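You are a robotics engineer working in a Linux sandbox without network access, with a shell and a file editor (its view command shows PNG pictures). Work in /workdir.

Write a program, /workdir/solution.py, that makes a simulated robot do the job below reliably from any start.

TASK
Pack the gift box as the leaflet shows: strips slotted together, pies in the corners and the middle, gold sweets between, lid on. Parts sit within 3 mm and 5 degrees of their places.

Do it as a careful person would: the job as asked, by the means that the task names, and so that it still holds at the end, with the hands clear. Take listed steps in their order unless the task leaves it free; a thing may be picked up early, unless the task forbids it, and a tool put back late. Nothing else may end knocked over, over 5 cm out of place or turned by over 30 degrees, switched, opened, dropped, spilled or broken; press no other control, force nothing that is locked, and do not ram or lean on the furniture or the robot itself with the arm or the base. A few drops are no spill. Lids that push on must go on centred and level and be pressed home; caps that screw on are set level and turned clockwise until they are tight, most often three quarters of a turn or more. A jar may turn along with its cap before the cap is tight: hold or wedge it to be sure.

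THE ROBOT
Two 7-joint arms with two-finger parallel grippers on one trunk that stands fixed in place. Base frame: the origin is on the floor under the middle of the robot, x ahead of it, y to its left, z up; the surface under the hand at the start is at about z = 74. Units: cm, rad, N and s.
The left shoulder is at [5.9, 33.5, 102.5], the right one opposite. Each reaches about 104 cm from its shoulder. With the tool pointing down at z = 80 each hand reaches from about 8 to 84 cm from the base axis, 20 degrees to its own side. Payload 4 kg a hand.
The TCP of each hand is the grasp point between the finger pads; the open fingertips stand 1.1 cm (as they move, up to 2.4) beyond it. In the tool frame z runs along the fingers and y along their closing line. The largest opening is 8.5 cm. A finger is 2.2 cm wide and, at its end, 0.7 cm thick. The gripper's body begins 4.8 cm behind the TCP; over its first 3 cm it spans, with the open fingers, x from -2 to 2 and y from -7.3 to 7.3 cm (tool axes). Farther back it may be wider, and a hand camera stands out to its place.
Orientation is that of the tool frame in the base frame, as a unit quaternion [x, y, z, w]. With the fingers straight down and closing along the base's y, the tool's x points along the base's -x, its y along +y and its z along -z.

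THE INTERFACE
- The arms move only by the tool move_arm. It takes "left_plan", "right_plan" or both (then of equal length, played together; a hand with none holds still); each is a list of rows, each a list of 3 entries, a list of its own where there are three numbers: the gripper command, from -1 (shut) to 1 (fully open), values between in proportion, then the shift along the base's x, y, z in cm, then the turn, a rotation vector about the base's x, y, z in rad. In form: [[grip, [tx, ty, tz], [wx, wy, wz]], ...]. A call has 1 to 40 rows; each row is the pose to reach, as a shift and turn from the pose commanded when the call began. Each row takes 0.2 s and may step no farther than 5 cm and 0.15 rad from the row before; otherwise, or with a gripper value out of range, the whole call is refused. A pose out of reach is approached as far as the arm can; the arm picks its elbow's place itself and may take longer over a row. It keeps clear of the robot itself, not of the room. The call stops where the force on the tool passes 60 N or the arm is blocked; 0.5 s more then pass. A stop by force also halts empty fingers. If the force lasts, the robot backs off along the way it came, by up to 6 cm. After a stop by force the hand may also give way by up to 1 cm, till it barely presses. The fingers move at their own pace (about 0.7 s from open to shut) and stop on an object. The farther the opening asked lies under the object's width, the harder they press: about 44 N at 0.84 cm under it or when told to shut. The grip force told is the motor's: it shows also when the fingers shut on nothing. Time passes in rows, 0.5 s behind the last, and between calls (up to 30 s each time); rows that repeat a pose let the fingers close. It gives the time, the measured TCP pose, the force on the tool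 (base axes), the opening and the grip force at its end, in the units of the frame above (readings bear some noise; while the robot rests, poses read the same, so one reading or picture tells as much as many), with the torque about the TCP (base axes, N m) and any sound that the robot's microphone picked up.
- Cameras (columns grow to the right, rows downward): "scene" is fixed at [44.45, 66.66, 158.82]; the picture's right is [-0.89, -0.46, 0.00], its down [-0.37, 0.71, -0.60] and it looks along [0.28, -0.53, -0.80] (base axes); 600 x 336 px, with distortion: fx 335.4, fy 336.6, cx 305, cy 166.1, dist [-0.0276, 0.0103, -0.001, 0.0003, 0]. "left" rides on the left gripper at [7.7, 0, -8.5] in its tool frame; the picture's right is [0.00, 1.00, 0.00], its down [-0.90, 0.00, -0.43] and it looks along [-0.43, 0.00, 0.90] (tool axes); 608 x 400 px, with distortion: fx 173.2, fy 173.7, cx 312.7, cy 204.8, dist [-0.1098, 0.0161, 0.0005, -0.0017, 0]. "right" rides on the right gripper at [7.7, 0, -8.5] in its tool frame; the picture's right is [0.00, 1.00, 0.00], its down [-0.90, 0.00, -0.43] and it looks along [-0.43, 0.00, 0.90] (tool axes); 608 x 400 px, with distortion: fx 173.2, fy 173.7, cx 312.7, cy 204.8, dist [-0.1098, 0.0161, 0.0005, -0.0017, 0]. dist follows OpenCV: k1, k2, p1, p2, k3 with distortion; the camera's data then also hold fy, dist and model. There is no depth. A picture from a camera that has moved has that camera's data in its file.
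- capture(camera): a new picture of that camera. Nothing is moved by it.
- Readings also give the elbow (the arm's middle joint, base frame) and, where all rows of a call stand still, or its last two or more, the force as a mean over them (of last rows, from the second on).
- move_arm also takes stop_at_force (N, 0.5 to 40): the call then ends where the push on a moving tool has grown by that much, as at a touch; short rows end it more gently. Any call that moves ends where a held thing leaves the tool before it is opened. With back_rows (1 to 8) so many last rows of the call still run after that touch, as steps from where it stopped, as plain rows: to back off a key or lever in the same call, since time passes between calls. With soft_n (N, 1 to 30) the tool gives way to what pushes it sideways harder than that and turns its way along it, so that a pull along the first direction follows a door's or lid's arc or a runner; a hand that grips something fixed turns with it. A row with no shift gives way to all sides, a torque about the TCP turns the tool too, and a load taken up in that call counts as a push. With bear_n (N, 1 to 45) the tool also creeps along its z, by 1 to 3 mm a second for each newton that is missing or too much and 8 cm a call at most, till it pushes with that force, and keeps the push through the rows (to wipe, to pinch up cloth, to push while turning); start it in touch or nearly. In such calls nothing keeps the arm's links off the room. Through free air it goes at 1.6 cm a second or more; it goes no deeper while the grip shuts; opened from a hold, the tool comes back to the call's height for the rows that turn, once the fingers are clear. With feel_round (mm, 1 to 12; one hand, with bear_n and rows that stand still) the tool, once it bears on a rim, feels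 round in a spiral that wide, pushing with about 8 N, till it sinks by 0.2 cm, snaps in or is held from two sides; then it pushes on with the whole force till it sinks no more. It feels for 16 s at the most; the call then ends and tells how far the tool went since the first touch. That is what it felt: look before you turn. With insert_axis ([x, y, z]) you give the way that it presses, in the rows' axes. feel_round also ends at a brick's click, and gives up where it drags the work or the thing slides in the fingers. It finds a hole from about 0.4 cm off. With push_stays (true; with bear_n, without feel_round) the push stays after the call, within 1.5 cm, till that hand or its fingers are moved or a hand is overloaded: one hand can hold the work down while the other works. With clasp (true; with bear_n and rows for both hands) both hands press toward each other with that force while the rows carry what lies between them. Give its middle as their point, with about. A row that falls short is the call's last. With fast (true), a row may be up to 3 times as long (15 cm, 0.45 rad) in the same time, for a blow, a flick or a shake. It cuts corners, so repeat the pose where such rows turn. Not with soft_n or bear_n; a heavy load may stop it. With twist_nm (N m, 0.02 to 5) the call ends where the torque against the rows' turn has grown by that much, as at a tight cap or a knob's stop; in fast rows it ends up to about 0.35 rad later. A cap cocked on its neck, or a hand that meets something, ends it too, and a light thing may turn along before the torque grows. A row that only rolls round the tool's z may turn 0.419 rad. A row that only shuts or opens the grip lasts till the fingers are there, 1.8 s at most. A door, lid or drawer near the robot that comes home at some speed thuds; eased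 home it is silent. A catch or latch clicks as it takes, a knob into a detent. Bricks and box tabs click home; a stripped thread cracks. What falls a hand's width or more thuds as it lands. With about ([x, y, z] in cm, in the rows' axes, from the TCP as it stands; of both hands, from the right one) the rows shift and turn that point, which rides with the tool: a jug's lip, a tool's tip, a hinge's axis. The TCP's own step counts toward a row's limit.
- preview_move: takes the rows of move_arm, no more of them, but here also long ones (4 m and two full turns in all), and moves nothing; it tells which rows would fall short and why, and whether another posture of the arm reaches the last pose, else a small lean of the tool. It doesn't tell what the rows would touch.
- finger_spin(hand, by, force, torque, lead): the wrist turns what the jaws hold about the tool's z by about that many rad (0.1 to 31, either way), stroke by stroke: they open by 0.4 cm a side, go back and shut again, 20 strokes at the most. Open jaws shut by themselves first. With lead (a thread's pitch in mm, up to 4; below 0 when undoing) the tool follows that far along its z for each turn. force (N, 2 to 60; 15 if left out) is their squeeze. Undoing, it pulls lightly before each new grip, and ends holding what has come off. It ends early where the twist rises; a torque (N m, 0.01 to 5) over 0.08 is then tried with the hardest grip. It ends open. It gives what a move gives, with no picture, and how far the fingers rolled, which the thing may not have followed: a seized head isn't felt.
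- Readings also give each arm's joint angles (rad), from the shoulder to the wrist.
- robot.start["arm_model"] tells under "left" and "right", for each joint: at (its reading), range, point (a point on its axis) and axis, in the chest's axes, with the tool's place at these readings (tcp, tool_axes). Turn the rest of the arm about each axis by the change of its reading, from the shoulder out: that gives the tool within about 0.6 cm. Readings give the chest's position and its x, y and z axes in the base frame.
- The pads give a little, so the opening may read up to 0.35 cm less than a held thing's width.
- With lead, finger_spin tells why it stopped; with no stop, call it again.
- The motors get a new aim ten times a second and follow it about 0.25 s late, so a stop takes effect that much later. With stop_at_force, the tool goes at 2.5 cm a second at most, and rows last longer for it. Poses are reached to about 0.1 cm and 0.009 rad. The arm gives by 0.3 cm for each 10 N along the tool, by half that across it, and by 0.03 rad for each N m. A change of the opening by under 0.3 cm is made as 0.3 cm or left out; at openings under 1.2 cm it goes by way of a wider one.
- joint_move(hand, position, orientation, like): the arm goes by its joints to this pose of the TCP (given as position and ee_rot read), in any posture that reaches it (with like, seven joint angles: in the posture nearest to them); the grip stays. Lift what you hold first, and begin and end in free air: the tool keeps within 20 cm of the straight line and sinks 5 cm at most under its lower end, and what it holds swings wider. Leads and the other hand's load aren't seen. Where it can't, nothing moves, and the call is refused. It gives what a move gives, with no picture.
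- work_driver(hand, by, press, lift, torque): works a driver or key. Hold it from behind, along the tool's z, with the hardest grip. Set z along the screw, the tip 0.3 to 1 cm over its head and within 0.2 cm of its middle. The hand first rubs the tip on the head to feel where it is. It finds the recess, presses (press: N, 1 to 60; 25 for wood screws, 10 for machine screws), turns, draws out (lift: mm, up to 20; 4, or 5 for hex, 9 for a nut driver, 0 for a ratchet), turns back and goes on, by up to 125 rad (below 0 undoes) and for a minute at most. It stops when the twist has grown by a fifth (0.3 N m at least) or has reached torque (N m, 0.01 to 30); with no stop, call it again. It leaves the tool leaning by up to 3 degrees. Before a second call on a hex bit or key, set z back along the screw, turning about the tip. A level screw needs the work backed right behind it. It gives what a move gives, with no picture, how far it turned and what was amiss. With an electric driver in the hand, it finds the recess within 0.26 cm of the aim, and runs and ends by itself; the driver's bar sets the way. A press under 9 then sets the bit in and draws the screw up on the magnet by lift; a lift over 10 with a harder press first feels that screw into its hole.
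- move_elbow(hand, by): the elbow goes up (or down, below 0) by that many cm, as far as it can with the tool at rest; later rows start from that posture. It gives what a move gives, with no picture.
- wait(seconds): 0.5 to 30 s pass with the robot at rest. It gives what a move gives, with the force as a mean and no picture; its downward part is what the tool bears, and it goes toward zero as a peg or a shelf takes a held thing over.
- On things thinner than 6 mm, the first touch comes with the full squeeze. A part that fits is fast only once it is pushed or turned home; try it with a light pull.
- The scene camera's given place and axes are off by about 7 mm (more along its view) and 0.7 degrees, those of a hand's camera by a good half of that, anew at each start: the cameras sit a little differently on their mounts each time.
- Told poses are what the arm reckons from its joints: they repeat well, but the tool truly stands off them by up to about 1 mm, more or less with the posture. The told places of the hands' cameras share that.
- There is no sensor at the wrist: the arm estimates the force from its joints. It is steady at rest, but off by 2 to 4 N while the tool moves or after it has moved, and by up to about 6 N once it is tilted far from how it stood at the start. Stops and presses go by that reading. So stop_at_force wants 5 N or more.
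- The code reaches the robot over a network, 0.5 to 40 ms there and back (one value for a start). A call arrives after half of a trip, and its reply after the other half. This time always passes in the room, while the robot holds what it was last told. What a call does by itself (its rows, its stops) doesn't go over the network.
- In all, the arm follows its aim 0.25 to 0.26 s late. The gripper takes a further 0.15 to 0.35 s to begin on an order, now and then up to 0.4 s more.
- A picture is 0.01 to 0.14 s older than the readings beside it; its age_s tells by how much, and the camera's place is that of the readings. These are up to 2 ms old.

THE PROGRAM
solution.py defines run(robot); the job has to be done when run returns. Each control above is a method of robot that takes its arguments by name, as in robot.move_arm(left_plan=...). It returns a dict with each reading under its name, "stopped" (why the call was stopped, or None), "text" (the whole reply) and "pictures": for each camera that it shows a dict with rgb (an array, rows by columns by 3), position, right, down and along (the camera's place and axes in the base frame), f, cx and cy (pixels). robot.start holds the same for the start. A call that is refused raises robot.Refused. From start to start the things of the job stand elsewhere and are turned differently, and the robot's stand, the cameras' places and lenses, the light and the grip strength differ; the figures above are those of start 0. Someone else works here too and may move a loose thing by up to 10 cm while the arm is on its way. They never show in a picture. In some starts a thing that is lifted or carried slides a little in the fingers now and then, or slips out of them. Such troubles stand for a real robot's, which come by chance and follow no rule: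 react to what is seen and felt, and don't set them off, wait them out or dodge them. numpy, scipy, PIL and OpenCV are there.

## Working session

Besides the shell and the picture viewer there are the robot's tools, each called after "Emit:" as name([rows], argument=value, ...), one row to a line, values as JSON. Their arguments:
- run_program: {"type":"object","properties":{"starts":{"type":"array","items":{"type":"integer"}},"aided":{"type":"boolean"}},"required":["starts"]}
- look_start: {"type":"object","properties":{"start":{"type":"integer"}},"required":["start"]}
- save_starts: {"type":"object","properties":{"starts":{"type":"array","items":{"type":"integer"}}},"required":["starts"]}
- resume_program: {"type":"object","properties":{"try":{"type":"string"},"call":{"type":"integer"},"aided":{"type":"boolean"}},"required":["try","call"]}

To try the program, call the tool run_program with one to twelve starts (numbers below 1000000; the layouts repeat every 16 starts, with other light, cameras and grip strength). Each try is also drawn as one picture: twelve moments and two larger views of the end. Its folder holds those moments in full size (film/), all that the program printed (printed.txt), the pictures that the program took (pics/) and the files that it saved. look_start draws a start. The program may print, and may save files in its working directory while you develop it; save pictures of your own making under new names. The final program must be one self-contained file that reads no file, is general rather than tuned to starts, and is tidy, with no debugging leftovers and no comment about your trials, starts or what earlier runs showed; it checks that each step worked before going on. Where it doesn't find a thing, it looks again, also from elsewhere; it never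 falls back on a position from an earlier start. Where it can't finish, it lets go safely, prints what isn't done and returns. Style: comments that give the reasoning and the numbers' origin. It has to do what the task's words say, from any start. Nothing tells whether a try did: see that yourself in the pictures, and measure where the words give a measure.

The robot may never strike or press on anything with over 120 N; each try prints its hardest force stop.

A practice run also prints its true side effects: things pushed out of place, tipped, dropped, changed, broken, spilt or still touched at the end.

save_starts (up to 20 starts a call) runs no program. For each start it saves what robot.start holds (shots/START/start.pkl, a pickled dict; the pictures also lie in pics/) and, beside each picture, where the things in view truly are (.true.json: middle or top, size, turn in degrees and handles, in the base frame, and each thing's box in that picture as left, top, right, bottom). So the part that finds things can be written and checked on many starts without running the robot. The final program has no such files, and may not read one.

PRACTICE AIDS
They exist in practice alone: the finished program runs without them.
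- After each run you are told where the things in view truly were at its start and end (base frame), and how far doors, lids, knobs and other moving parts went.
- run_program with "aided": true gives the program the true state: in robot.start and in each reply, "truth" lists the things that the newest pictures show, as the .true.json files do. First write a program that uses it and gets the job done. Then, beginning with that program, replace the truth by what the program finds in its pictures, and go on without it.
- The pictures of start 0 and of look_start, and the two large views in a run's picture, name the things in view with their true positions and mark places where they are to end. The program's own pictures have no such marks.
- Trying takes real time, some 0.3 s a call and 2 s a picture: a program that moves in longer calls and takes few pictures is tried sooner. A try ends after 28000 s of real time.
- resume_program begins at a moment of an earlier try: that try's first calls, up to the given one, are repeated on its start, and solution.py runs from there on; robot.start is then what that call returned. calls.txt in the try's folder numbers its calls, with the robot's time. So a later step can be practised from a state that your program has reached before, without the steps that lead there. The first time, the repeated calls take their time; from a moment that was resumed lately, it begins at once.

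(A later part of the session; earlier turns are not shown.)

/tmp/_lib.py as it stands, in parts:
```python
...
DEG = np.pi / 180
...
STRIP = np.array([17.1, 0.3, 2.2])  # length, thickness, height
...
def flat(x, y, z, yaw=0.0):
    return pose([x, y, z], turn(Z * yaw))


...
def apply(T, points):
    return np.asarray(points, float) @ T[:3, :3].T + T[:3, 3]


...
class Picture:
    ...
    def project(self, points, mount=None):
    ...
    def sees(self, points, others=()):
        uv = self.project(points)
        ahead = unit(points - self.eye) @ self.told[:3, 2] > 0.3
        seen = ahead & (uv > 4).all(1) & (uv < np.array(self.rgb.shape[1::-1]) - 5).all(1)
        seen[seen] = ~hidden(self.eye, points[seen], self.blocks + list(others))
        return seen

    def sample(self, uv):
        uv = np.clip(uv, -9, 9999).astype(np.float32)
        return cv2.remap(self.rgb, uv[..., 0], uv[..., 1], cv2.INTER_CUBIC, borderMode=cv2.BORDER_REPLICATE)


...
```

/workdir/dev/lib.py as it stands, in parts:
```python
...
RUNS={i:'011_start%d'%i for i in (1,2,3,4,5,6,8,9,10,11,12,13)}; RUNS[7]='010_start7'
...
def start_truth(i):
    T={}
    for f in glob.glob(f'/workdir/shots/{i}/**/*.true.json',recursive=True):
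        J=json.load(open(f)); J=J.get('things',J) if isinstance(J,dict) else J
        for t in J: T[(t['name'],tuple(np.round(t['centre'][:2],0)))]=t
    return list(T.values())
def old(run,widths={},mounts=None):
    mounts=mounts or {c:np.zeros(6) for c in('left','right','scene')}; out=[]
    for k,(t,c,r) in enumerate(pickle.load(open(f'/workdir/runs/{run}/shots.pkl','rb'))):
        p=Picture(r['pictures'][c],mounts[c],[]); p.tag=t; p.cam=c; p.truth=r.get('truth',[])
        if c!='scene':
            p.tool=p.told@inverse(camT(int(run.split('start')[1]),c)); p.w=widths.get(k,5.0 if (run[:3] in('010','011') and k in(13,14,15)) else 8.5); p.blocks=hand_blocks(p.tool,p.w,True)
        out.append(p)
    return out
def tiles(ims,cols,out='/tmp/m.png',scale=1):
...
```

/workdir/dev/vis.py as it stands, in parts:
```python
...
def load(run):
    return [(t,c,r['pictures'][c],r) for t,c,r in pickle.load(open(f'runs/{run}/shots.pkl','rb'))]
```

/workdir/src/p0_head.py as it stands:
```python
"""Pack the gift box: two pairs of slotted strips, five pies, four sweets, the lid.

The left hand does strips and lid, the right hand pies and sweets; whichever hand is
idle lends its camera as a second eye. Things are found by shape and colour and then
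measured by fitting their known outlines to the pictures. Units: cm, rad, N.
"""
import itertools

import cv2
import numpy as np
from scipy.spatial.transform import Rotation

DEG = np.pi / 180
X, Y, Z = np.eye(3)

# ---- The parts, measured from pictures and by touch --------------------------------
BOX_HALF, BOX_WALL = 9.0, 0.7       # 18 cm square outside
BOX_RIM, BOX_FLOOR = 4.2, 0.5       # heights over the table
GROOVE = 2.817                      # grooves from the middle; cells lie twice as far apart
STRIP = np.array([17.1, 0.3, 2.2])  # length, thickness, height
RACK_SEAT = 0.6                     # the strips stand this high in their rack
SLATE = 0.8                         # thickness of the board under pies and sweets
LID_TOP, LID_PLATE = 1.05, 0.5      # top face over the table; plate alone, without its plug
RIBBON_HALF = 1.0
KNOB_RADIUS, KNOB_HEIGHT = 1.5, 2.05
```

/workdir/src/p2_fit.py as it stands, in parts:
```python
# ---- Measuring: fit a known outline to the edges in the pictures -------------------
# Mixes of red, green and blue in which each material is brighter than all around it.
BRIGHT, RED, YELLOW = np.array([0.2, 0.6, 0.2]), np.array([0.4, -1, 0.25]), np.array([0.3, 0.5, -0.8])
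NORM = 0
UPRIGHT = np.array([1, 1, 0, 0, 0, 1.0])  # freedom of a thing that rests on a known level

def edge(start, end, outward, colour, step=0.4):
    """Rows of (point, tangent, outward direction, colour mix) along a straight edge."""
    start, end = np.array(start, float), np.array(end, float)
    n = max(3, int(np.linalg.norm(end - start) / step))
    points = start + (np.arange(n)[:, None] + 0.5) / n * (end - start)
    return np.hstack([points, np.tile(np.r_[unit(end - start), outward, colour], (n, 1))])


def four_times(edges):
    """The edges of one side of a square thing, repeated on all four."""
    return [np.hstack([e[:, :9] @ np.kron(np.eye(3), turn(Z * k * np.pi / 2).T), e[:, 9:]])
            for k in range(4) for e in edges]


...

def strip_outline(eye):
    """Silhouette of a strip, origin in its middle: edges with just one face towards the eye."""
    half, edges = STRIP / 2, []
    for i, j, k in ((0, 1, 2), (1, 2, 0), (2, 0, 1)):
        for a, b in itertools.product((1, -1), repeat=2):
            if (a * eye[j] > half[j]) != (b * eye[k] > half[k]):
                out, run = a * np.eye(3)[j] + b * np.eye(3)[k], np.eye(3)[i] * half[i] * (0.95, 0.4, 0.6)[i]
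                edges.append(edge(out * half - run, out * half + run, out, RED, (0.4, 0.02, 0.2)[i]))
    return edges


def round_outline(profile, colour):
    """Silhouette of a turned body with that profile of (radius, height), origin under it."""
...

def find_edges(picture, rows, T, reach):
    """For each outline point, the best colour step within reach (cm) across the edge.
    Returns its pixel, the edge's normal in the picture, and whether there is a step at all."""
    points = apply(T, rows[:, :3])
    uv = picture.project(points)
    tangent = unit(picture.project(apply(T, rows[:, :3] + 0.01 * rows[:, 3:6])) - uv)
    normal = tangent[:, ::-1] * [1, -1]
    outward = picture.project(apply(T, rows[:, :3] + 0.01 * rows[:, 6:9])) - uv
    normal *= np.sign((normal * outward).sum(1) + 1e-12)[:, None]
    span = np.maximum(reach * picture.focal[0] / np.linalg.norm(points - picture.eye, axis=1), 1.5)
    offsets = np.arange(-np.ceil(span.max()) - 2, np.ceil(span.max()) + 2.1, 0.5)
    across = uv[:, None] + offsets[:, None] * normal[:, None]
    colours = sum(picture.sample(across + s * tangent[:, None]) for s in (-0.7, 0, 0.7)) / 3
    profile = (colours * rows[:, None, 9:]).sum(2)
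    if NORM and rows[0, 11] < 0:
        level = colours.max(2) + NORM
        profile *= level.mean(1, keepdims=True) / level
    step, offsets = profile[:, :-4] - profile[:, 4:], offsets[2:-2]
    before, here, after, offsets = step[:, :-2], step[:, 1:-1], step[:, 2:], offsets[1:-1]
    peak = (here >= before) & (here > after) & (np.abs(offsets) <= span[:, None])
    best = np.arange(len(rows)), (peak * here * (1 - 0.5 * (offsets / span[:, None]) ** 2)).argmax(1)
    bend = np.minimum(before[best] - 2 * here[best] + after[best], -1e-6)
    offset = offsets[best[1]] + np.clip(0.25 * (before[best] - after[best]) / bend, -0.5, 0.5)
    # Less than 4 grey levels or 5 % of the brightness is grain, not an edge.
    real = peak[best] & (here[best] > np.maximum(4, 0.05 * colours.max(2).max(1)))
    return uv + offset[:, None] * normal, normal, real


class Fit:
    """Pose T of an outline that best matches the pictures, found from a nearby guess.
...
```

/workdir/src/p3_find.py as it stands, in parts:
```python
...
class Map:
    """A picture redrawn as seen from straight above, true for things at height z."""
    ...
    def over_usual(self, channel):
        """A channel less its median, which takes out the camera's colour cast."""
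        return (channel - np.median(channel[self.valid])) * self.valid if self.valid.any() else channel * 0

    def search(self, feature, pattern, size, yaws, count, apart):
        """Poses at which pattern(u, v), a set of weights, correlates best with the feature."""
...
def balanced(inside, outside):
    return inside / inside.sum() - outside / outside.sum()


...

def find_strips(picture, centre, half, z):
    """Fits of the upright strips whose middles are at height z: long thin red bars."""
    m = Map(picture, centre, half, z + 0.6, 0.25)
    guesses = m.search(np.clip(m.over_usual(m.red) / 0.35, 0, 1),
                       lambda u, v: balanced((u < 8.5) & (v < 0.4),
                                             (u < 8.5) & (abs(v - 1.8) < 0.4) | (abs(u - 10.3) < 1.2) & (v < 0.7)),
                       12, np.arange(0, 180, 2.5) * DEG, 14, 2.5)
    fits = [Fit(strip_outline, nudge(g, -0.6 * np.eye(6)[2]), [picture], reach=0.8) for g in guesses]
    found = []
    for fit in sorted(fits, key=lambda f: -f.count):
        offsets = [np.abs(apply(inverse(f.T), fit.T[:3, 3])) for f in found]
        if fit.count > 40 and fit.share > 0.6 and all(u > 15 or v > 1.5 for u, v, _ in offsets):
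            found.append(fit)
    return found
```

View /tmp/m.png

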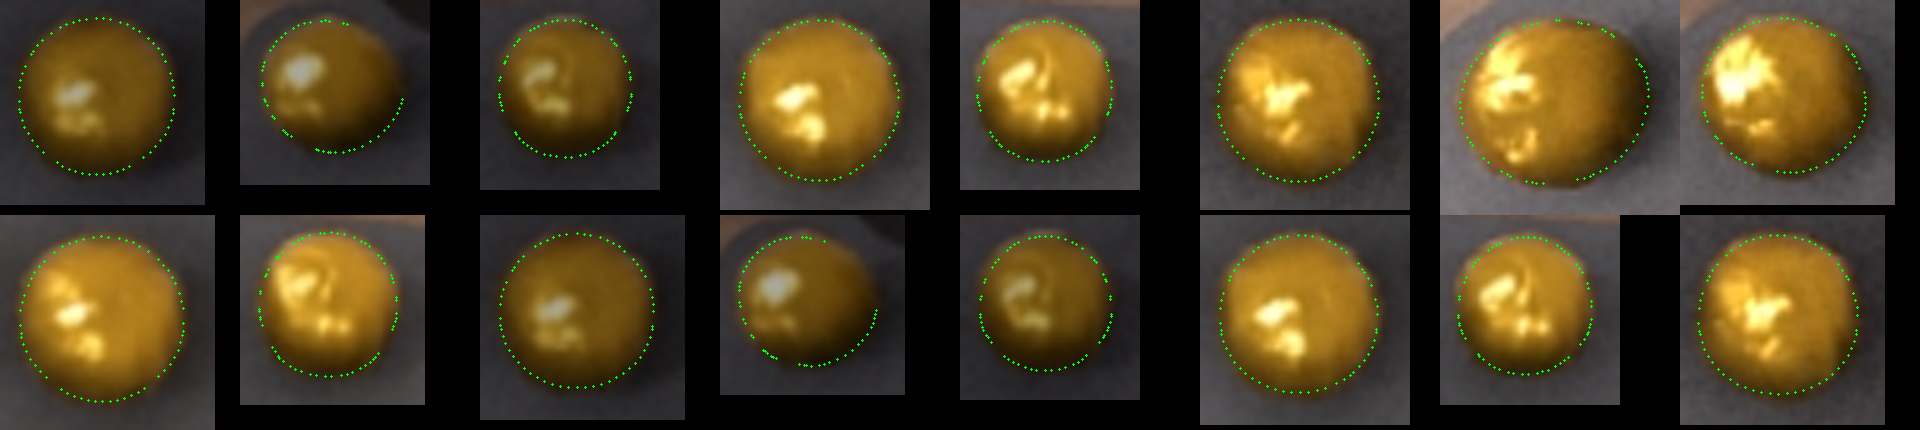

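```bash
cd /workdir; python3 - <<'E'
s=open('src/p2_fit.py').read()
s=s.replace("NORM = 0\n","")
s=s.replace('''# Mixes of red, green and blue in which each material is brighter than all around it.
BRIGHT, RED, YELLOW = np.array([0.2, 0.6, 0.2]), np.array([0.4, -1, 0.25]), np.array([0.3, 0.5, -0.8])
''','''# Mixes of red, green and blue in which each material is brighter than all around it.
# A last 1 evens out the shading first, which is strong on foil.
BRIGHT, RED, CRUST, GOLD = [0.2, 0.6, 0.2, 0], [0.4, -1, 0.25, 0], [0.3, 0.5, -0.8, 0], [0.3, 0.5, -0.8, 1]
''')
s=s.replace('''    profile = (colours * rows[:, None, 9:]).sum(2)
    if NORM and rows[0, 11] < 0:
        level = colours.max(2) + NORM
        profile *= level.mean(1, keepdims=True) / level
''','''    level = colours.max(2) + 80
    profile = (colours * rows[:, None, 9:12]).sum(2) * (level.mean(1, keepdims=True) / level) ** rows[:, 12:]
''')
s=s.replace('''def find_edges(''','''# The pie is known by its crust alone, a disc of 3.8 cm under a low dome; the sweet is a dome.
TREAT_OUTLINE = {
    "pie": round_outline([(1.9, 1.85), (1.9, 1.92), (1.2, 2.4), (0.01, 2.7)], CRUST),
    "sweet": round_outline([(1.4, 0)] + [(1.66 * np.cos(a), 1 + 1.6 * np.sin(a)) for a in np.linspace(0, 1.5, 9)], GOLD)}


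def find_edges(''')
s=s.replace('''UPRIGHT = np.array([1, 1, 0, 0, 0, 1.0])  # freedom of a thing that rests on a known level''','''UPRIGHT, SLIDING = (1, 1, 0, 0, 0, 1), (1, 1, 0, 0, 0, 0)  # freedoms of things on a known level''')
open('src/p2_fit.py','w').write(s)
s=open('src/p3_find.py').read()
s=s.replace("m.over_usual(m.red) / 0.35","m.over_usual(m.red) / 0.25")
s=s.replace('''        if fit.count > 40 and fit.share > 0.6 and all(u > 15 or v > 1.5 for u, v, _ in offsets):
            found.append(fit)
    return found
''','''        if fit.count > 40 and fit.share > 0.6 and all(u > 15 or v > 1.5 for u, v, _ in offsets):
            found.append(fit)
    return found


def notch_depth(picture, T):
    """How much darker a strip's top edge is where slots would be: about 0 with the slots down."""
    depths = []
    for side in (1, -1):
        u = np.arange(1.2, 4.4, 0.1)
        points = apply(T, np.c_[side * u, 0 * u, 0 * u + STRIP[2] / 2])
        if picture.sees(points).all():
            red = picture.sample(picture.project(points)[None])[0, :, 0]
            depths.append(1 - red[8:-8].min() / min(red[:8].mean(), red[-8:].mean()))
    return np.mean(depths) if depths else 0.0


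def find_treats(picture, centre, half, z, table_yellow):
    """(kind, fit) of the pies and sweets that stand at height z: yellow discs. In logarithms,
    crust is some 0.4 yellower than the table and foil more than 0.8."""
    m = Map(picture, centre, half, z + 1.6, 0.2)
    guesses = m.search(np.clip((m.yellow - table_yellow - 0.1) / 0.15, 0, 1) * m.valid,
                       lambda u, v: balanced(np.hypot(u, v) < 1.6, abs(np.hypot(u, v) - 2.9) < 0.4),
                       3.4, [0], 14, 3)
    found = []
    for guess in guesses:
        inside = (np.linalg.norm(m.points - guess[:3, 3], axis=2) < 1.4) & m.valid
        if inside.sum() > 60:
            excess = np.percentile(m.yellow[inside], 60) - table_yellow
            kind = "sweet" if excess > 0.72 else "pie"
            fit = Fit(TREAT_OUTLINE[kind], flat(*guess[:2, 3], z), [picture], SLIDING, 0.7)
            fit.excess = excess
            if excess > 0.15 and fit.count > 24 and fit.share > 0.6:
                found.append((kind, fit))
    return found


class Ground:
    """What lies on the table, on a 0.5 cm grid: free is bare table, tall is leaflet or wall."""

    def __init__(self, pictures, table, low_things):
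        maps = [Map(p, (65, 0), 65, table, 0.5) for p in pictures]
        self.points = maps[0].points[..., :2]
        low = np.zeros(self.points.shape[:2], bool)
        for T, half in low_things:
            low |= self.covered(T, half)
        bare, white, self.yellow = [], [], []
        for m in maps:
            # The table is what most of the room in front of the robot shows.
            front = m.valid & ~low & (np.abs(self.points - [55, 10]) < [22, 35]).all(2)
            bright, red, yellow = (cv2.blur(c, (3, 3)) - np.median(c[front]) for c in (m.bright, m.red, m.yellow))
            self.yellow.append(np.median(m.yellow[front]))
            bare.append(m.valid & (np.abs(red) < 0.09) & (np.abs(yellow) < 0.1) & (bright > -0.6))
            white.append(~m.valid | (yellow < -0.07) & (bright > 0.15))
        # Glare and parallax move with the camera: one view of bare table is proof enough.
        self.free = self.tidy(np.any(bare, 0), cv2.MORPH_CLOSE, 3)
        tall = self.tidy(np.all(white, 0) & ~low & (self.points[..., 0] > 45), cv2.MORPH_OPEN, 3)
        self.tall = self.tidy(tall, cv2.MORPH_CLOSE, 21) & ~self.free & ~low

    @staticmethod
    def tidy(mask, how, size):
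        return cv2.morphologyEx(mask.astype(np.uint8), how, np.ones((size, size), np.uint8)) > 0

    def covered(self, T, half):
        """The cells under a rectangle with that pose and those half sizes."""
        return (np.abs((self.points - T[:2, 3]) @ T[:2, :2]) < half).all(2)
E
cat > /tmp/a.py <<'E'
exec(open('/workdir/dev/lib.py').read())
np.set_printoptions(precision=2,suppress=True,linewidth=200)
MM=pickle.load(open('/tmp/MM.pkl','rb')); ims=[]
for i in sorted(RUNS):
    S=old(RUNS[i]); T=start_truth(i)
    low=[(flat(*t['centre'],t['yaw']*DEG),(11,11)) for t in T if 'wooden' in t['name'] or 'lid' in t['name']]
    G=Ground(S[:3],74,low); ims.append(np.dstack([G.tall*255,G.free*160,G.free*0+60])[::-1,::-1])
    S=old(RUNS[i],mounts=MM[i])
    ts=[t for t in T if 'card' in t['name']]; c=np.mean([t['centre'] for t in ts],0)
    s=''
    for k in (7,8):
        F=sorted(find_strips(S[k],c,14,75.7),key=lambda q:q.T[0,3]); s+=' %s'%np.array([notch_depth(S[k],f.T) for f in F])
    for k in (1,12,14):
        F=find_treats(S[k],(63,-20),28,74.8,G.yellow[1])
        for kind in('pie','sweet'):
            e=[f.excess for q,f in F if q==kind]; s+=' %s%d %.2f-%.2f'%(kind[0],len(e),min(e+[9]),max(e+[0]))
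        s+=' |'
    print(i,s)
tiles(ims,7)
E
python3 /tmp/a.py
```

```text
  File "<stdin>", line 30
    ''','''        if fit.count > 40 and fit.share > 0.6 and all(u > 15 or v > 1.5 for u, v, _ in offsets):
        ^
SyntaxError: unterminated triple-quoted string literal (detected at line 95)
Traceback (most recent call last):
  File "/tmp/a.py", line 7, in <module>
    G=Ground(S[:3],74,low); ims.append(np.dstack([G.tall*255,G.free*160,G.free*0+60])[::-1,::-1])
      ^^^^^^
NameError: name 'Ground' is not defined. Did you mean: 'round'?
```

View /tmp/m.png

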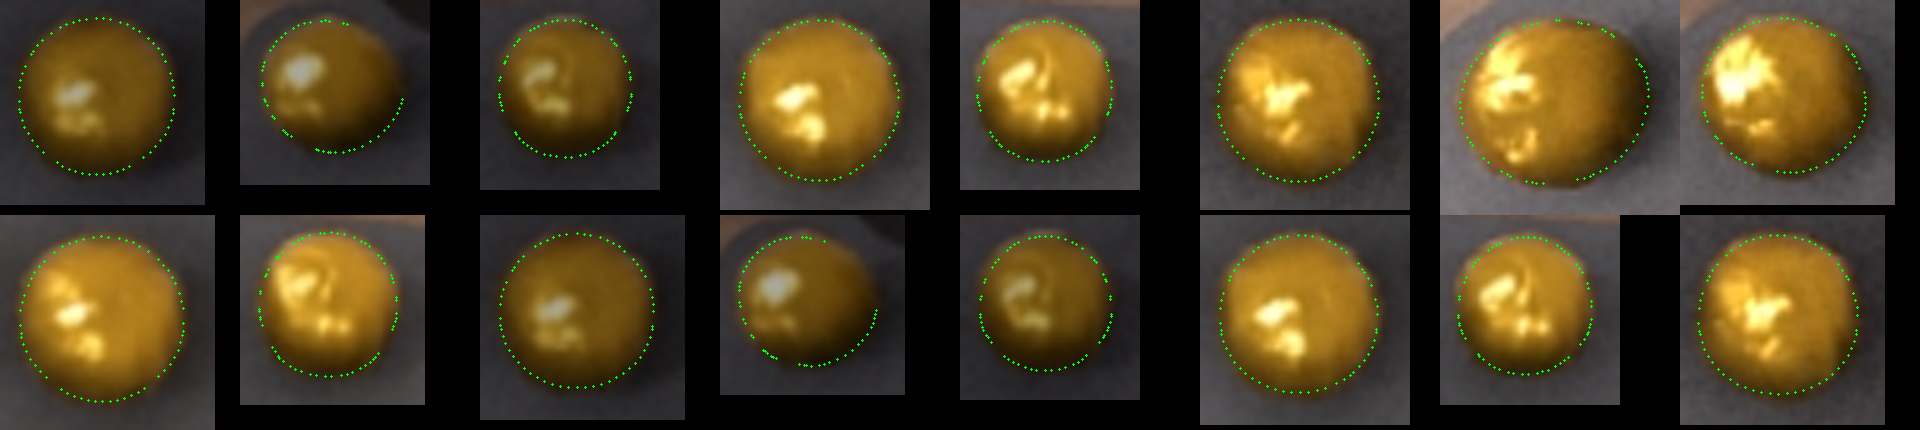

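```bash
cd /workdir; python3 - <<'E'
s=open('src/p2_fit.py').read()
s=s.replace("NORM = 0\n","")
s=s.replace('''BRIGHT, RED, YELLOW = np.array([0.2, 0.6, 0.2]), np.array([0.4, -1, 0.25]), np.array([0.3, 0.5, -0.8])
''','''# A last 1 evens out the shading first, which is strong on foil.
BRIGHT, RED, CRUST, GOLD = [0.2, 0.6, 0.2, 0], [0.4, -1, 0.25, 0], [0.3, 0.5, -0.8, 0], [0.3, 0.5, -0.8, 1]
''')
a=s.index("    profile = (colours * rows"); b=s.index("    step, offsets = profile")
s=s[:a]+'''    level = colours.max(2) + 80
    profile = (colours * rows[:, None, 9:12]).sum(2) * (level.mean(1, keepdims=True) / level) ** rows[:, 12:]
'''+s[b:]
s=s.replace('''def find_edges(''','''# The pie is known by its crust alone, a disc of 3.8 cm under a low dome; the sweet is a dome.
TREAT_OUTLINE = {
    "pie": round_outline([(1.9, 1.85), (1.9, 1.92), (1.2, 2.4), (0.01, 2.7)], CRUST),
    "sweet": round_outline([(1.4, 0)] + [(1.66 * np.cos(a), 1 + 1.6 * np.sin(a)) for a in np.linspace(0, 1.5, 9)], GOLD)}


def find_edges(''')
s=s.replace("UPRIGHT = np.array([1, 1, 0, 0, 0, 1.0])  # freedom of a thing that rests on a known level","UPRIGHT, SLIDING = (1, 1, 0, 0, 0, 1), (1, 1, 0, 0, 0, 0)  # freedoms of things on a known level")
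open('src/p2_fit.py','w').write(s)
E
sed -i 's|m.over_usual(m.red) / 0.35|m.over_usual(m.red) / 0.25|' src/p3_find.py
cat >> src/p3_find.py <<'E'


def notch_depth(picture, T):
    """How much darker a strip's top edge is where slots would be: about 0 with the slots down."""
    depths = []
    for side in (1, -1):
        u = np.arange(1.2, 4.4, 0.1)
        points = apply(T, np.c_[side * u, 0 * u, 0 * u + STRIP[2] / 2])
        if picture.sees(points).all():
            red = picture.sample(picture.project(points)[None])[0, :, 0]
            depths.append(1 - red[8:-8].min() / min(red[:8].mean(), red[-8:].mean()))
    return np.mean(depths) if depths else 0.0


def find_treats(picture, centre, half, z, table_yellow):
    """(kind, fit) of the pies and sweets that stand at height z: yellow discs. In logarithms,
    crust is some 0.4 yellower than the table and foil more than 0.8."""
    m = Map(picture, centre, half, z + 1.6, 0.2)
    guesses = m.search(np.clip((m.yellow - table_yellow - 0.1) / 0.15, 0, 1) * m.valid,
                       lambda u, v: balanced(np.hypot(u, v) < 1.6, abs(np.hypot(u, v) - 2.9) < 0.4),
                       3.4, [0], 14, 3)
    found = []
    for guess in guesses:
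        inside = (np.linalg.norm(m.points - guess[:3, 3], axis=2) < 1.4) & m.valid
        if inside.sum() > 60:
            excess = np.percentile(m.yellow[inside], 60) - table_yellow
            kind = "sweet" if excess > 0.72 else "pie"
            fit = Fit(TREAT_OUTLINE[kind], flat(*guess[:2, 3], z), [picture], SLIDING, 0.7)
            fit.excess = excess
            if excess > 0.15 and fit.count > 24 and fit.share > 0.6:
                found.append((kind, fit))
    return found


class Ground:
    """What lies on the table, on a 0.5 cm grid: free is bare table, tall is leaflet or wall."""

    def __init__(self, pictures, table, low_things):
        maps = [Map(p, (65, 0), 65, table, 0.5) for p in pictures]
        self.points = maps[0].points[..., :2]
        low = np.zeros(self.points.shape[:2], bool)
        for T, half in low_things:
            low |= self.covered(T, half)
        bare, white, self.yellow = [], [], []
        for m in maps:
            # The table is what most of the room in front of the robot shows.
            front = m.valid & ~low & (np.abs(self.points - [55, 10]) < [22, 35]).all(2)
            bright, red, yellow = (cv2.blur(c, (3, 3)) - np.median(c[front]) for c in (m.bright, m.red, m.yellow))
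            self.yellow.append(np.median(m.yellow[front]))
            bare.append(m.valid & (np.abs(red) < 0.09) & (np.abs(yellow) < 0.1) & (bright > -0.6))
            white.append(~m.valid | (yellow < -0.07) & (bright > 0.15))
        # Glare and parallax move with the camera: one view of bare table is proof enough.
        self.free = self.tidy(np.any(bare, 0), cv2.MORPH_CLOSE, 3)
        tall = self.tidy(np.all(white, 0) & ~low & (self.points[..., 0] > 45), cv2.MORPH_OPEN, 3)
        self.tall = self.tidy(tall, cv2.MORPH_CLOSE, 21) & ~self.free & ~low

    @staticmethod
    def tidy(mask, how, size):
        return cv2.morphologyEx(mask.astype(np.uint8), how, np.ones((size, size), np.uint8)) > 0

    def covered(self, T, half):
        """The cells under a rectangle with that pose and those half sizes."""
        return (np.abs((self.points - T[:2, 3]) @ T[:2, :2]) < half).all(2)
E
python3 /tmp/a.py
```

```text
1  [0.47 0.58 0.03 0.05] [0.69 0.58 0.01 0.01] p5 0.46-0.48 s4 0.93-1.07 | p5 0.46-0.47 s4 1.07-1.12 | p5 0.45-0.48 s3 1.11-1.15 |
2  [ 0.49 -0.19  0.02  0.01] [ 0.66  0.54  0.04 -0.01] p5 0.49-0.51 s4 0.98-1.06 | p5 0.50-0.51 s4 1.18-1.27 | p5 0.48-0.50 s3 1.19-1.27 |
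3  [0.44 0.49 0.06 0.03] [ 0.55  0.53 -0.03  0.03] p5 0.45-0.47 s4 0.84-1.02 | p5 0.47-0.48 s4 1.11-1.15 | p5 0.46-0.49 s2 1.12-1.12 |
4  [0.6  0.64 0.05 0.01] [0.62 0.62 0.02 0.  ] p5 0.46-0.47 s4 0.94-1.05 | p5 0.48-0.49 s4 1.12-1.15 | p5 0.47-0.50 s3 1.13-1.15 |
5  [ 0.5   0.65 -0.03  0.04] [ 0.62  0.56 -0.05  0.01] p5 0.49-0.49 s4 1.01-1.08 | p5 0.49-0.50 s4 1.14-1.18 | p5 0.47-0.51 s3 1.17-1.24 |
6  [0.45 0.51 0.06 0.06] [ 0.62  0.49  0.02 -0.02] p5 0.47-0.49 s4 0.90-1.04 | p5 0.50-0.51 s4 1.17-1.19 | p5 0.49-0.52 s3 1.17-1.22 |
7  [0.43 0.67 0.02 0.01] [ 0.66  0.56 -0.03  0.01] p5 0.45-0.46 s4 0.80-0.98 | p5 0.47-0.48 s4 1.11-1.16 | p5 0.45-0.48 s2 1.13-1.14 |
8  [0.54 0.64 0.02 0.03] [ 0.72  0.58 -0.05 -0.01] p5 0.48-0.49 s4 1.08-1.20 | p5 0.49-0.51 s4 1.14-1.26 | p5 0.49-0.51 s4 1.14-1.22 |
9  [0.45 0.58 0.04 0.02] [ 0.59  0.52 -0.04  0.01] p5 0.47-0.48 s4 1.04-1.17 | p5 0.48-0.49 s4 1.13-1.24 | p5 0.47-0.50 s3 1.14-1.21 |
10  [0.4  0.48 0.02 0.03] [ 0.64  0.56 -0.01  0.01] p5 0.46-0.48 s4 0.99-1.02 | p5 0.49-0.49 s4 1.09-1.13 | p5 0.47-0.49 s4 1.09-1.14 |
11  [0.57 0.62 0.   0.02] [0.68 0.6  0.   0.04] p5 0.46-0.47 s4 0.85-1.06 | p5 0.47-0.49 s4 1.18-1.24 | p5 0.45-0.48 s2 1.19-1.21 |
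12  [ 0.46  0.58 -0.01  0.04] [ 0.71  0.62 -0.03  0.01] p5 0.47-0.50 s4 0.89-1.07 | p5 0.50-0.51 s4 1.13-1.19 | p5 0.49-0.51 s2 1.15-1.15 |
13  [0.65 0.8  0.   0.02] [ 0.74  0.71 -0.1   0.02] p5 0.46-0.49 s4 0.91-1.06 | p5 0.49-0.51 s4 1.15-1.26 | p5 0.47-0.50 s3 1.15-1.27 |
```

View /tmp/m.png

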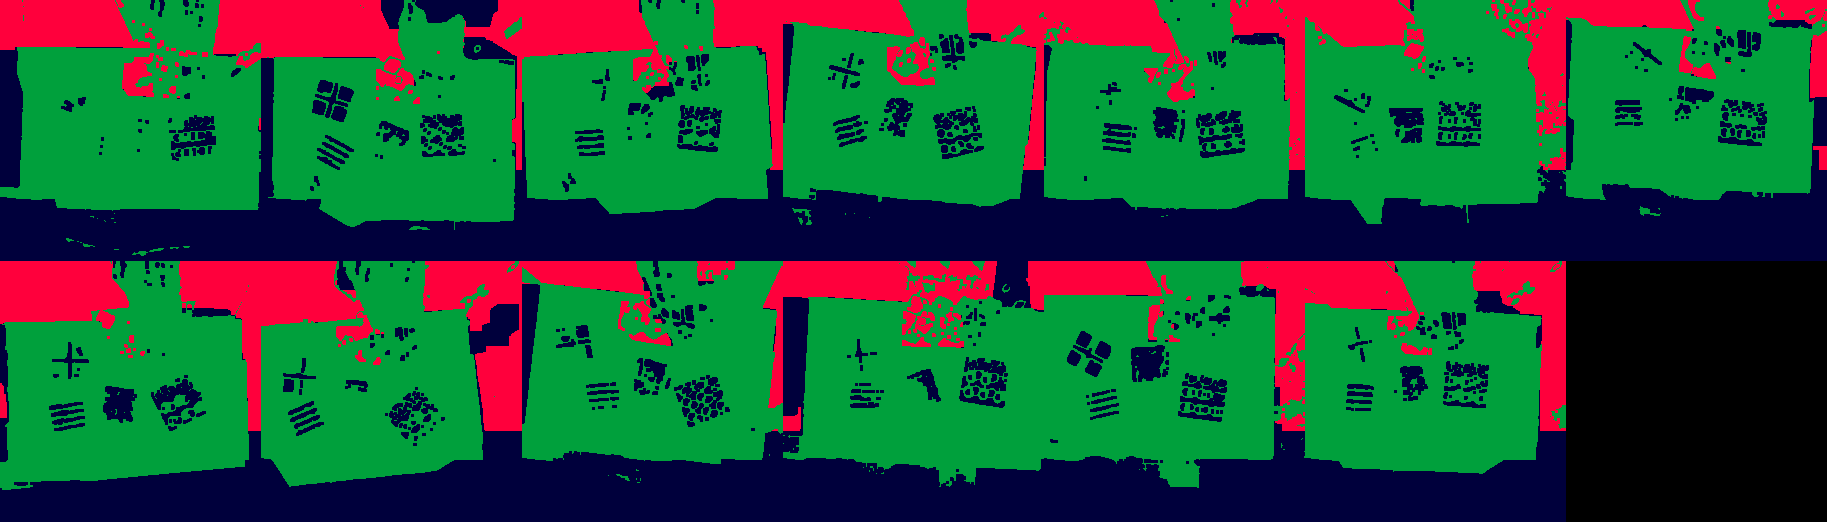

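```bash
cd /workdir; python3 - <<'E'
s=open('src/p3_find.py').read()
a=s.index("            bare.append("); b=s.index("    @staticmethod")
s=s[:a]+'''            plain = m.valid & (np.abs(red) < 0.1) & (np.abs(yellow) < 0.11) & (bright > -0.6)
            bare.append(self.tidy(plain, cv2.MORPH_OPEN, 9))
            pale = self.tidy((yellow < -0.07) & (bright > 0.15) & ~low, cv2.MORPH_OPEN, 2)
            white.append(self.tidy(pale | ~m.valid, cv2.MORPH_CLOSE, 29))  # closed over the leaflet's print
        self.tall = self.tidy(np.all(white, 0) & ~low & (self.points[..., 0] > 45), cv2.MORPH_OPEN, 5)
        # Glare and parallax move with the camera, so one hand's view of bare table is proof
        # enough. The scene camera, the last, is less exact and only fills their gaps.
        bare[-1] &= ~np.any([m.valid for m in maps[:-1]], 0)
        self.free = np.any(bare, 0) & ~self.tall

'''+s[b:]
open('src/p3_find.py','w').write(s)
s=open('/tmp/a.py').read()
s=s[:s.index("    S=old(RUNS[i],mounts")]+"tiles(ims,7)\n"
open('/tmp/a.py','w').write(s)
E
python3 /tmp/a.py
```

```text
(no output)
```

View /tmp/m.png

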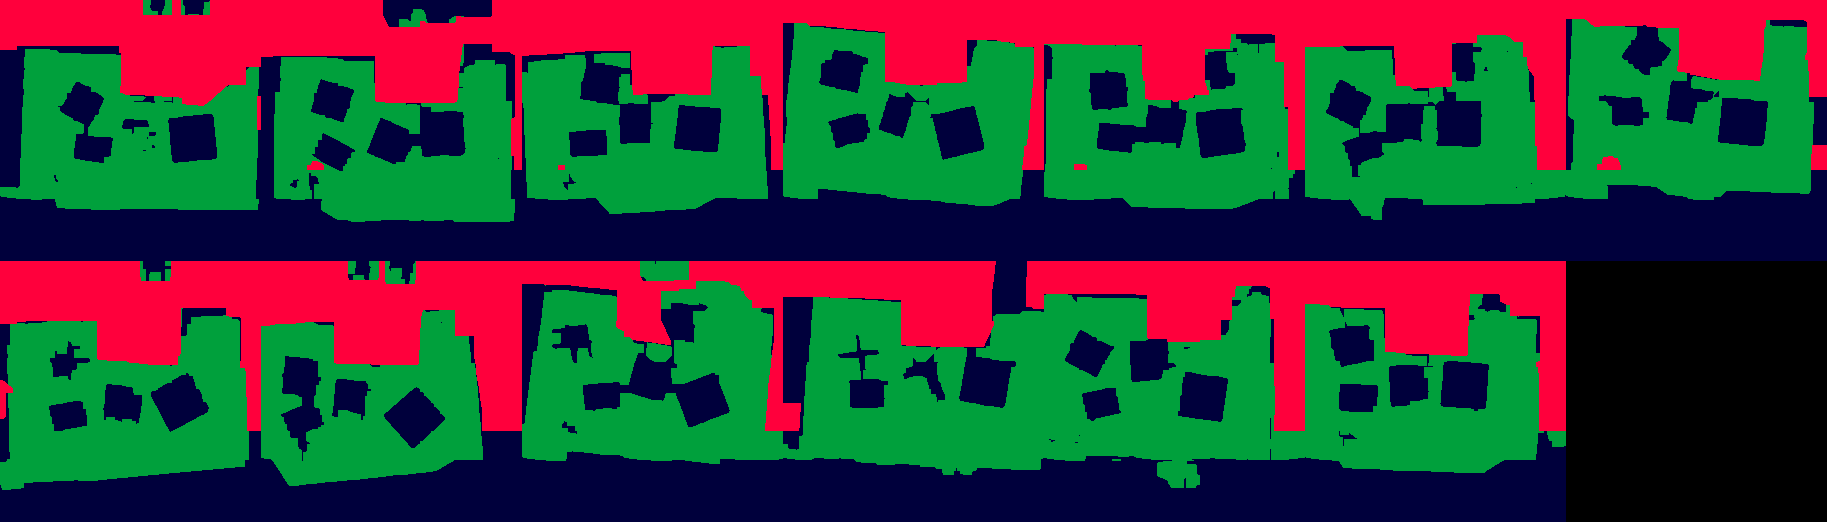

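```bash
cd /workdir; python3 - <<'E'
s=open('src/p3_find.py').read()
a=s.index("class Ground:")
s=s[:a]+'''class Ground:
    """The room round the job on a 0.5 cm grid: top is the table, tall is leaflet or wall."""

    def __init__(self, pictures, table, pale_things):
        maps = [Map(p, (65, 0), 65, table, 0.5) for p in pictures]
        self.points = maps[0].points[..., :2]
        known = np.any([self.covered(T, BOX_HALF + 2) for T in pale_things], 0)
        bare, white, self.yellow = [], [], []
        for m in maps:
            # The table is what most of the room in front of the robot shows.
            front = m.valid & ~known & (np.abs(self.points - [55, 10]) < [22, 35]).all(2)
            bright, red, yellow = (cv2.blur(c, (3, 3)) - np.median(c[front]) for c in (m.bright, m.red, m.yellow))
            self.yellow.append(np.median(m.yellow[front]))
            pale = self.tidy(m.valid & ~known & (yellow < -0.07) & (bright > 0), cv2.MORPH_OPEN, 2)
            white.append(self.tidy(pale | ~m.valid, cv2.MORPH_CLOSE, 29))  # closed over the leaflet's print
            plain = m.valid & (np.abs(red) < 0.1) & (np.abs(yellow) < 0.11) & (bright > -0.6)
            bare.append(self.tidy(plain, cv2.MORPH_OPEN, 9) & ~white[-1])
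        # Glare and parallax move with the camera, so one view of bare table is proof enough.
        bare = np.any(bare, 0)
        self.tall = self.largest(self.tidy((np.sum(white, 0) > 1) & ~bare & ~known
                                           & (self.points[..., 0] > 45), cv2.MORPH_OPEN, 5))
        hull = cv2.convexHull(cv2.findNonZero(self.largest(bare | known).astype(np.uint8)))
        self.top = (cv2.fillConvexPoly(np.zeros(bare.shape, np.uint8), hull, 1) > 0) & ~self.tall

    @staticmethod
    def tidy(mask, how, size):
        return cv2.morphologyEx(mask.astype(np.uint8), how, np.ones((size, size), np.uint8)) > 0

    @staticmethod
    def largest(mask):
        labels = cv2.connectedComponents(mask.astype(np.uint8))[1]
        return mask & (labels == np.bincount(labels[mask], minlength=1).argmax())

    def covered(self, T, half):
        """The cells under a rectangle with that pose and those half sizes."""
        return (np.abs((self.points - T[:2, 3]) @ T[:2, :2]) < half).all(2)

    def headroom(self, point):
        """Distance from a point to the foot of the nearest tall thing."""
        return np.linalg.norm(self.points[self.tall] - point[:2], axis=1).min(initial=99)
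'''
s=s.replace('''def find_strips(''','''def find_slate(picture, centre, half, z):
    """Fits of the slate board, best first: a square without the table's yellow."""
    m = Map(picture, centre, half, z, 0.4)
    guesses = m.search(np.clip(-m.over_usual(m.yellow) / 0.2, 0, 1) * (m.over_usual(m.bright) < 0),
                       lambda u, v: balanced(abs(np.maximum(u, v) - 10.3) < 1, abs(np.maximum(u, v) - 12.8) < 1),
                       20, np.arange(0, 90, 3) * DEG, 2, 6)
    fits = [Fit(slate_outline, g, [picture], [1, 1, 0.3, 0, 0, 1], 1.0) for g in guesses]
    return sorted(fits, key=lambda f: -f.count)


def find_strips(''')
open('src/p3_find.py','w').write(s)
s=open('src/p2_fit.py').read()
s=s.replace('''def strip_outline(''','''def slate_outline(eye):
    return four_times([edge([SLATE_HALF, -9.5, 0], [SLATE_HALF, 9.5, 0], X, GREY)])


def strip_outline(''')
s=s.replace("BRIGHT, RED, CRUST, GOLD = [0.2, 0.6, 0.2, 0], [0.4, -1, 0.25, 0], [0.3, 0.5, -0.8, 0], [0.3, 0.5, -0.8, 1]","BRIGHT, RED, GREY = [0.2, 0.6, 0.2, 0], [0.4, -1, 0.25, 0], [-0.8, 0, 0.6, 0]\nCRUST, GOLD = [0.3, 0.5, -0.8, 0], [0.3, 0.5, -0.8, 1]")
open('src/p2_fit.py','w').write(s)
s=open('src/p0_head.py').read()
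s=s.replace("SLATE = 0.8                         # thickness of the board under pies and sweets","SLATE_HALF, SLATE_TOP = 11.5, 0.8   # the board under pies and sweets")
open('src/p0_head.py','w').write(s)
E
cat > /tmp/a.py <<'E'
exec(open('/workdir/dev/lib.py').read())
np.set_printoptions(precision=2,suppress=True,linewidth=200)
MM=pickle.load(open('/tmp/MM.pkl','rb')); ims=[]
for i in sorted(RUNS):
    S=old(RUNS[i]); T=start_truth(i)
    low=[(flat(*t['centre'],t['yaw']*DEG)) for t in T if 'wooden' in t['name'] or 'lid' in t['name']]
    G=Ground(S[:3],74,low); f=find_slate(S[1],(62,-15),35,74.8)[0]
    ims.append(np.dstack([G.tall*255,G.top*160,60+190*np.any([G.covered(t,9) for t in low]+[G.covered(f.T,11.5)],0)])[::-1,::-1])
    S=old(RUNS[i],mounts=MM[i]); tl=[t for t in S[11].truth+S[10].truth+T if 'lid' in t['name']][0]
    g=Fit(lid_outline,flat(*tl['centre'][:2],75.05,tl['yaw']*DEG),[S[10],S[11]],[1,1,1,1,1,1],1.)
    ids=np.concatenate([s[5] for s in g.seen]); r=g.residual
    print(i,f.T[:2,3],'%.2f'%f.share,'room %.0f'%G.headroom([t[:3,3] for t in low][0]),'lid',g.step,'%.2f'%g.share,np.array([np.median(r[ids%2==k]) for k in(0,1)]))
tiles(ims,7)
E
python3 /tmp/a.py
```

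```text
1 [ 60.67 -31.16] 1.00 room 23 lid [-0.17  0.13  0.22 -0.   -0.    0.   -0.83] 1.00 [-0.04  0.19]
2 [ 63.6  -25.48] 1.00 room 20 lid [-0.09 -0.07  0.26  0.01  0.    0.01 -0.87] 0.99 [-0.14  0.23]
3 [ 65.84 -22.62] 1.00 room 16 lid [-0.01  0.03  0.33 -0.    0.    0.   -0.84] 0.91 [-0.06  0.24]
4 [ 63.27 -22.25] 1.00 room 19 lid [ 0.06  0.1   0.17 -0.   -0.    0.   -0.8 ] 0.50 [-0.01  0.28]
5 [ 63.39 -23.1 ] 1.00 room 15 lid [ 0.09 -0.1   0.2  -0.    0.   -0.01 -0.76] 0.91 [-0.12  0.21]
6 [ 67.71 -11.91] 0.97 room 21 lid [-0.06  0.14  0.31  0.   -0.   -0.01 -1.03] 0.99 [-0.03  0.21]
7 [ 68.16 -23.6 ] 0.96 room 17 lid [ 0.07 -0.04  0.03  0.02  0.    0.01 -0.73] 0.99 [-0.06  0.22]
8 [ 59.33 -24.84] 1.00 room 23 lid [ 0.02 -0.07  0.25 -0.01 -0.   -0.   -0.86] 1.00 [-0.06  0.19]
9 [ 52.03 -11.64] 1.00 room 20 lid [-0.04  0.1   0.24 -0.01  0.    0.01 -0.92] 0.99 [-0.05  0.21]
10 [ 60.9  -24.67] 1.00 room 20 lid [ 0.05  0.01  0.35  0.01 -0.   -0.01 -1.  ] 0.98 [-0.1   0.26]
11 [ 69.11 -35.85] 0.92 room 23 lid [-0.13  0.15  0.15 -0.   -0.    0.01 -0.72] 0.93 [-0.01  0.2 ]
12 [ 61.94 -14.49] 1.00 room 13 lid [-0.04  0.06  0.24 -0.   -0.    0.01 -0.82] 1.00 [-0.03  0.18]
13 [ 67.28 -14.74] 0.93 room 18 lid [-0.07  0.04  0.25 -0.   -0.01  0.01 -0.79] 1.00 [-0.09  0.19]
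```

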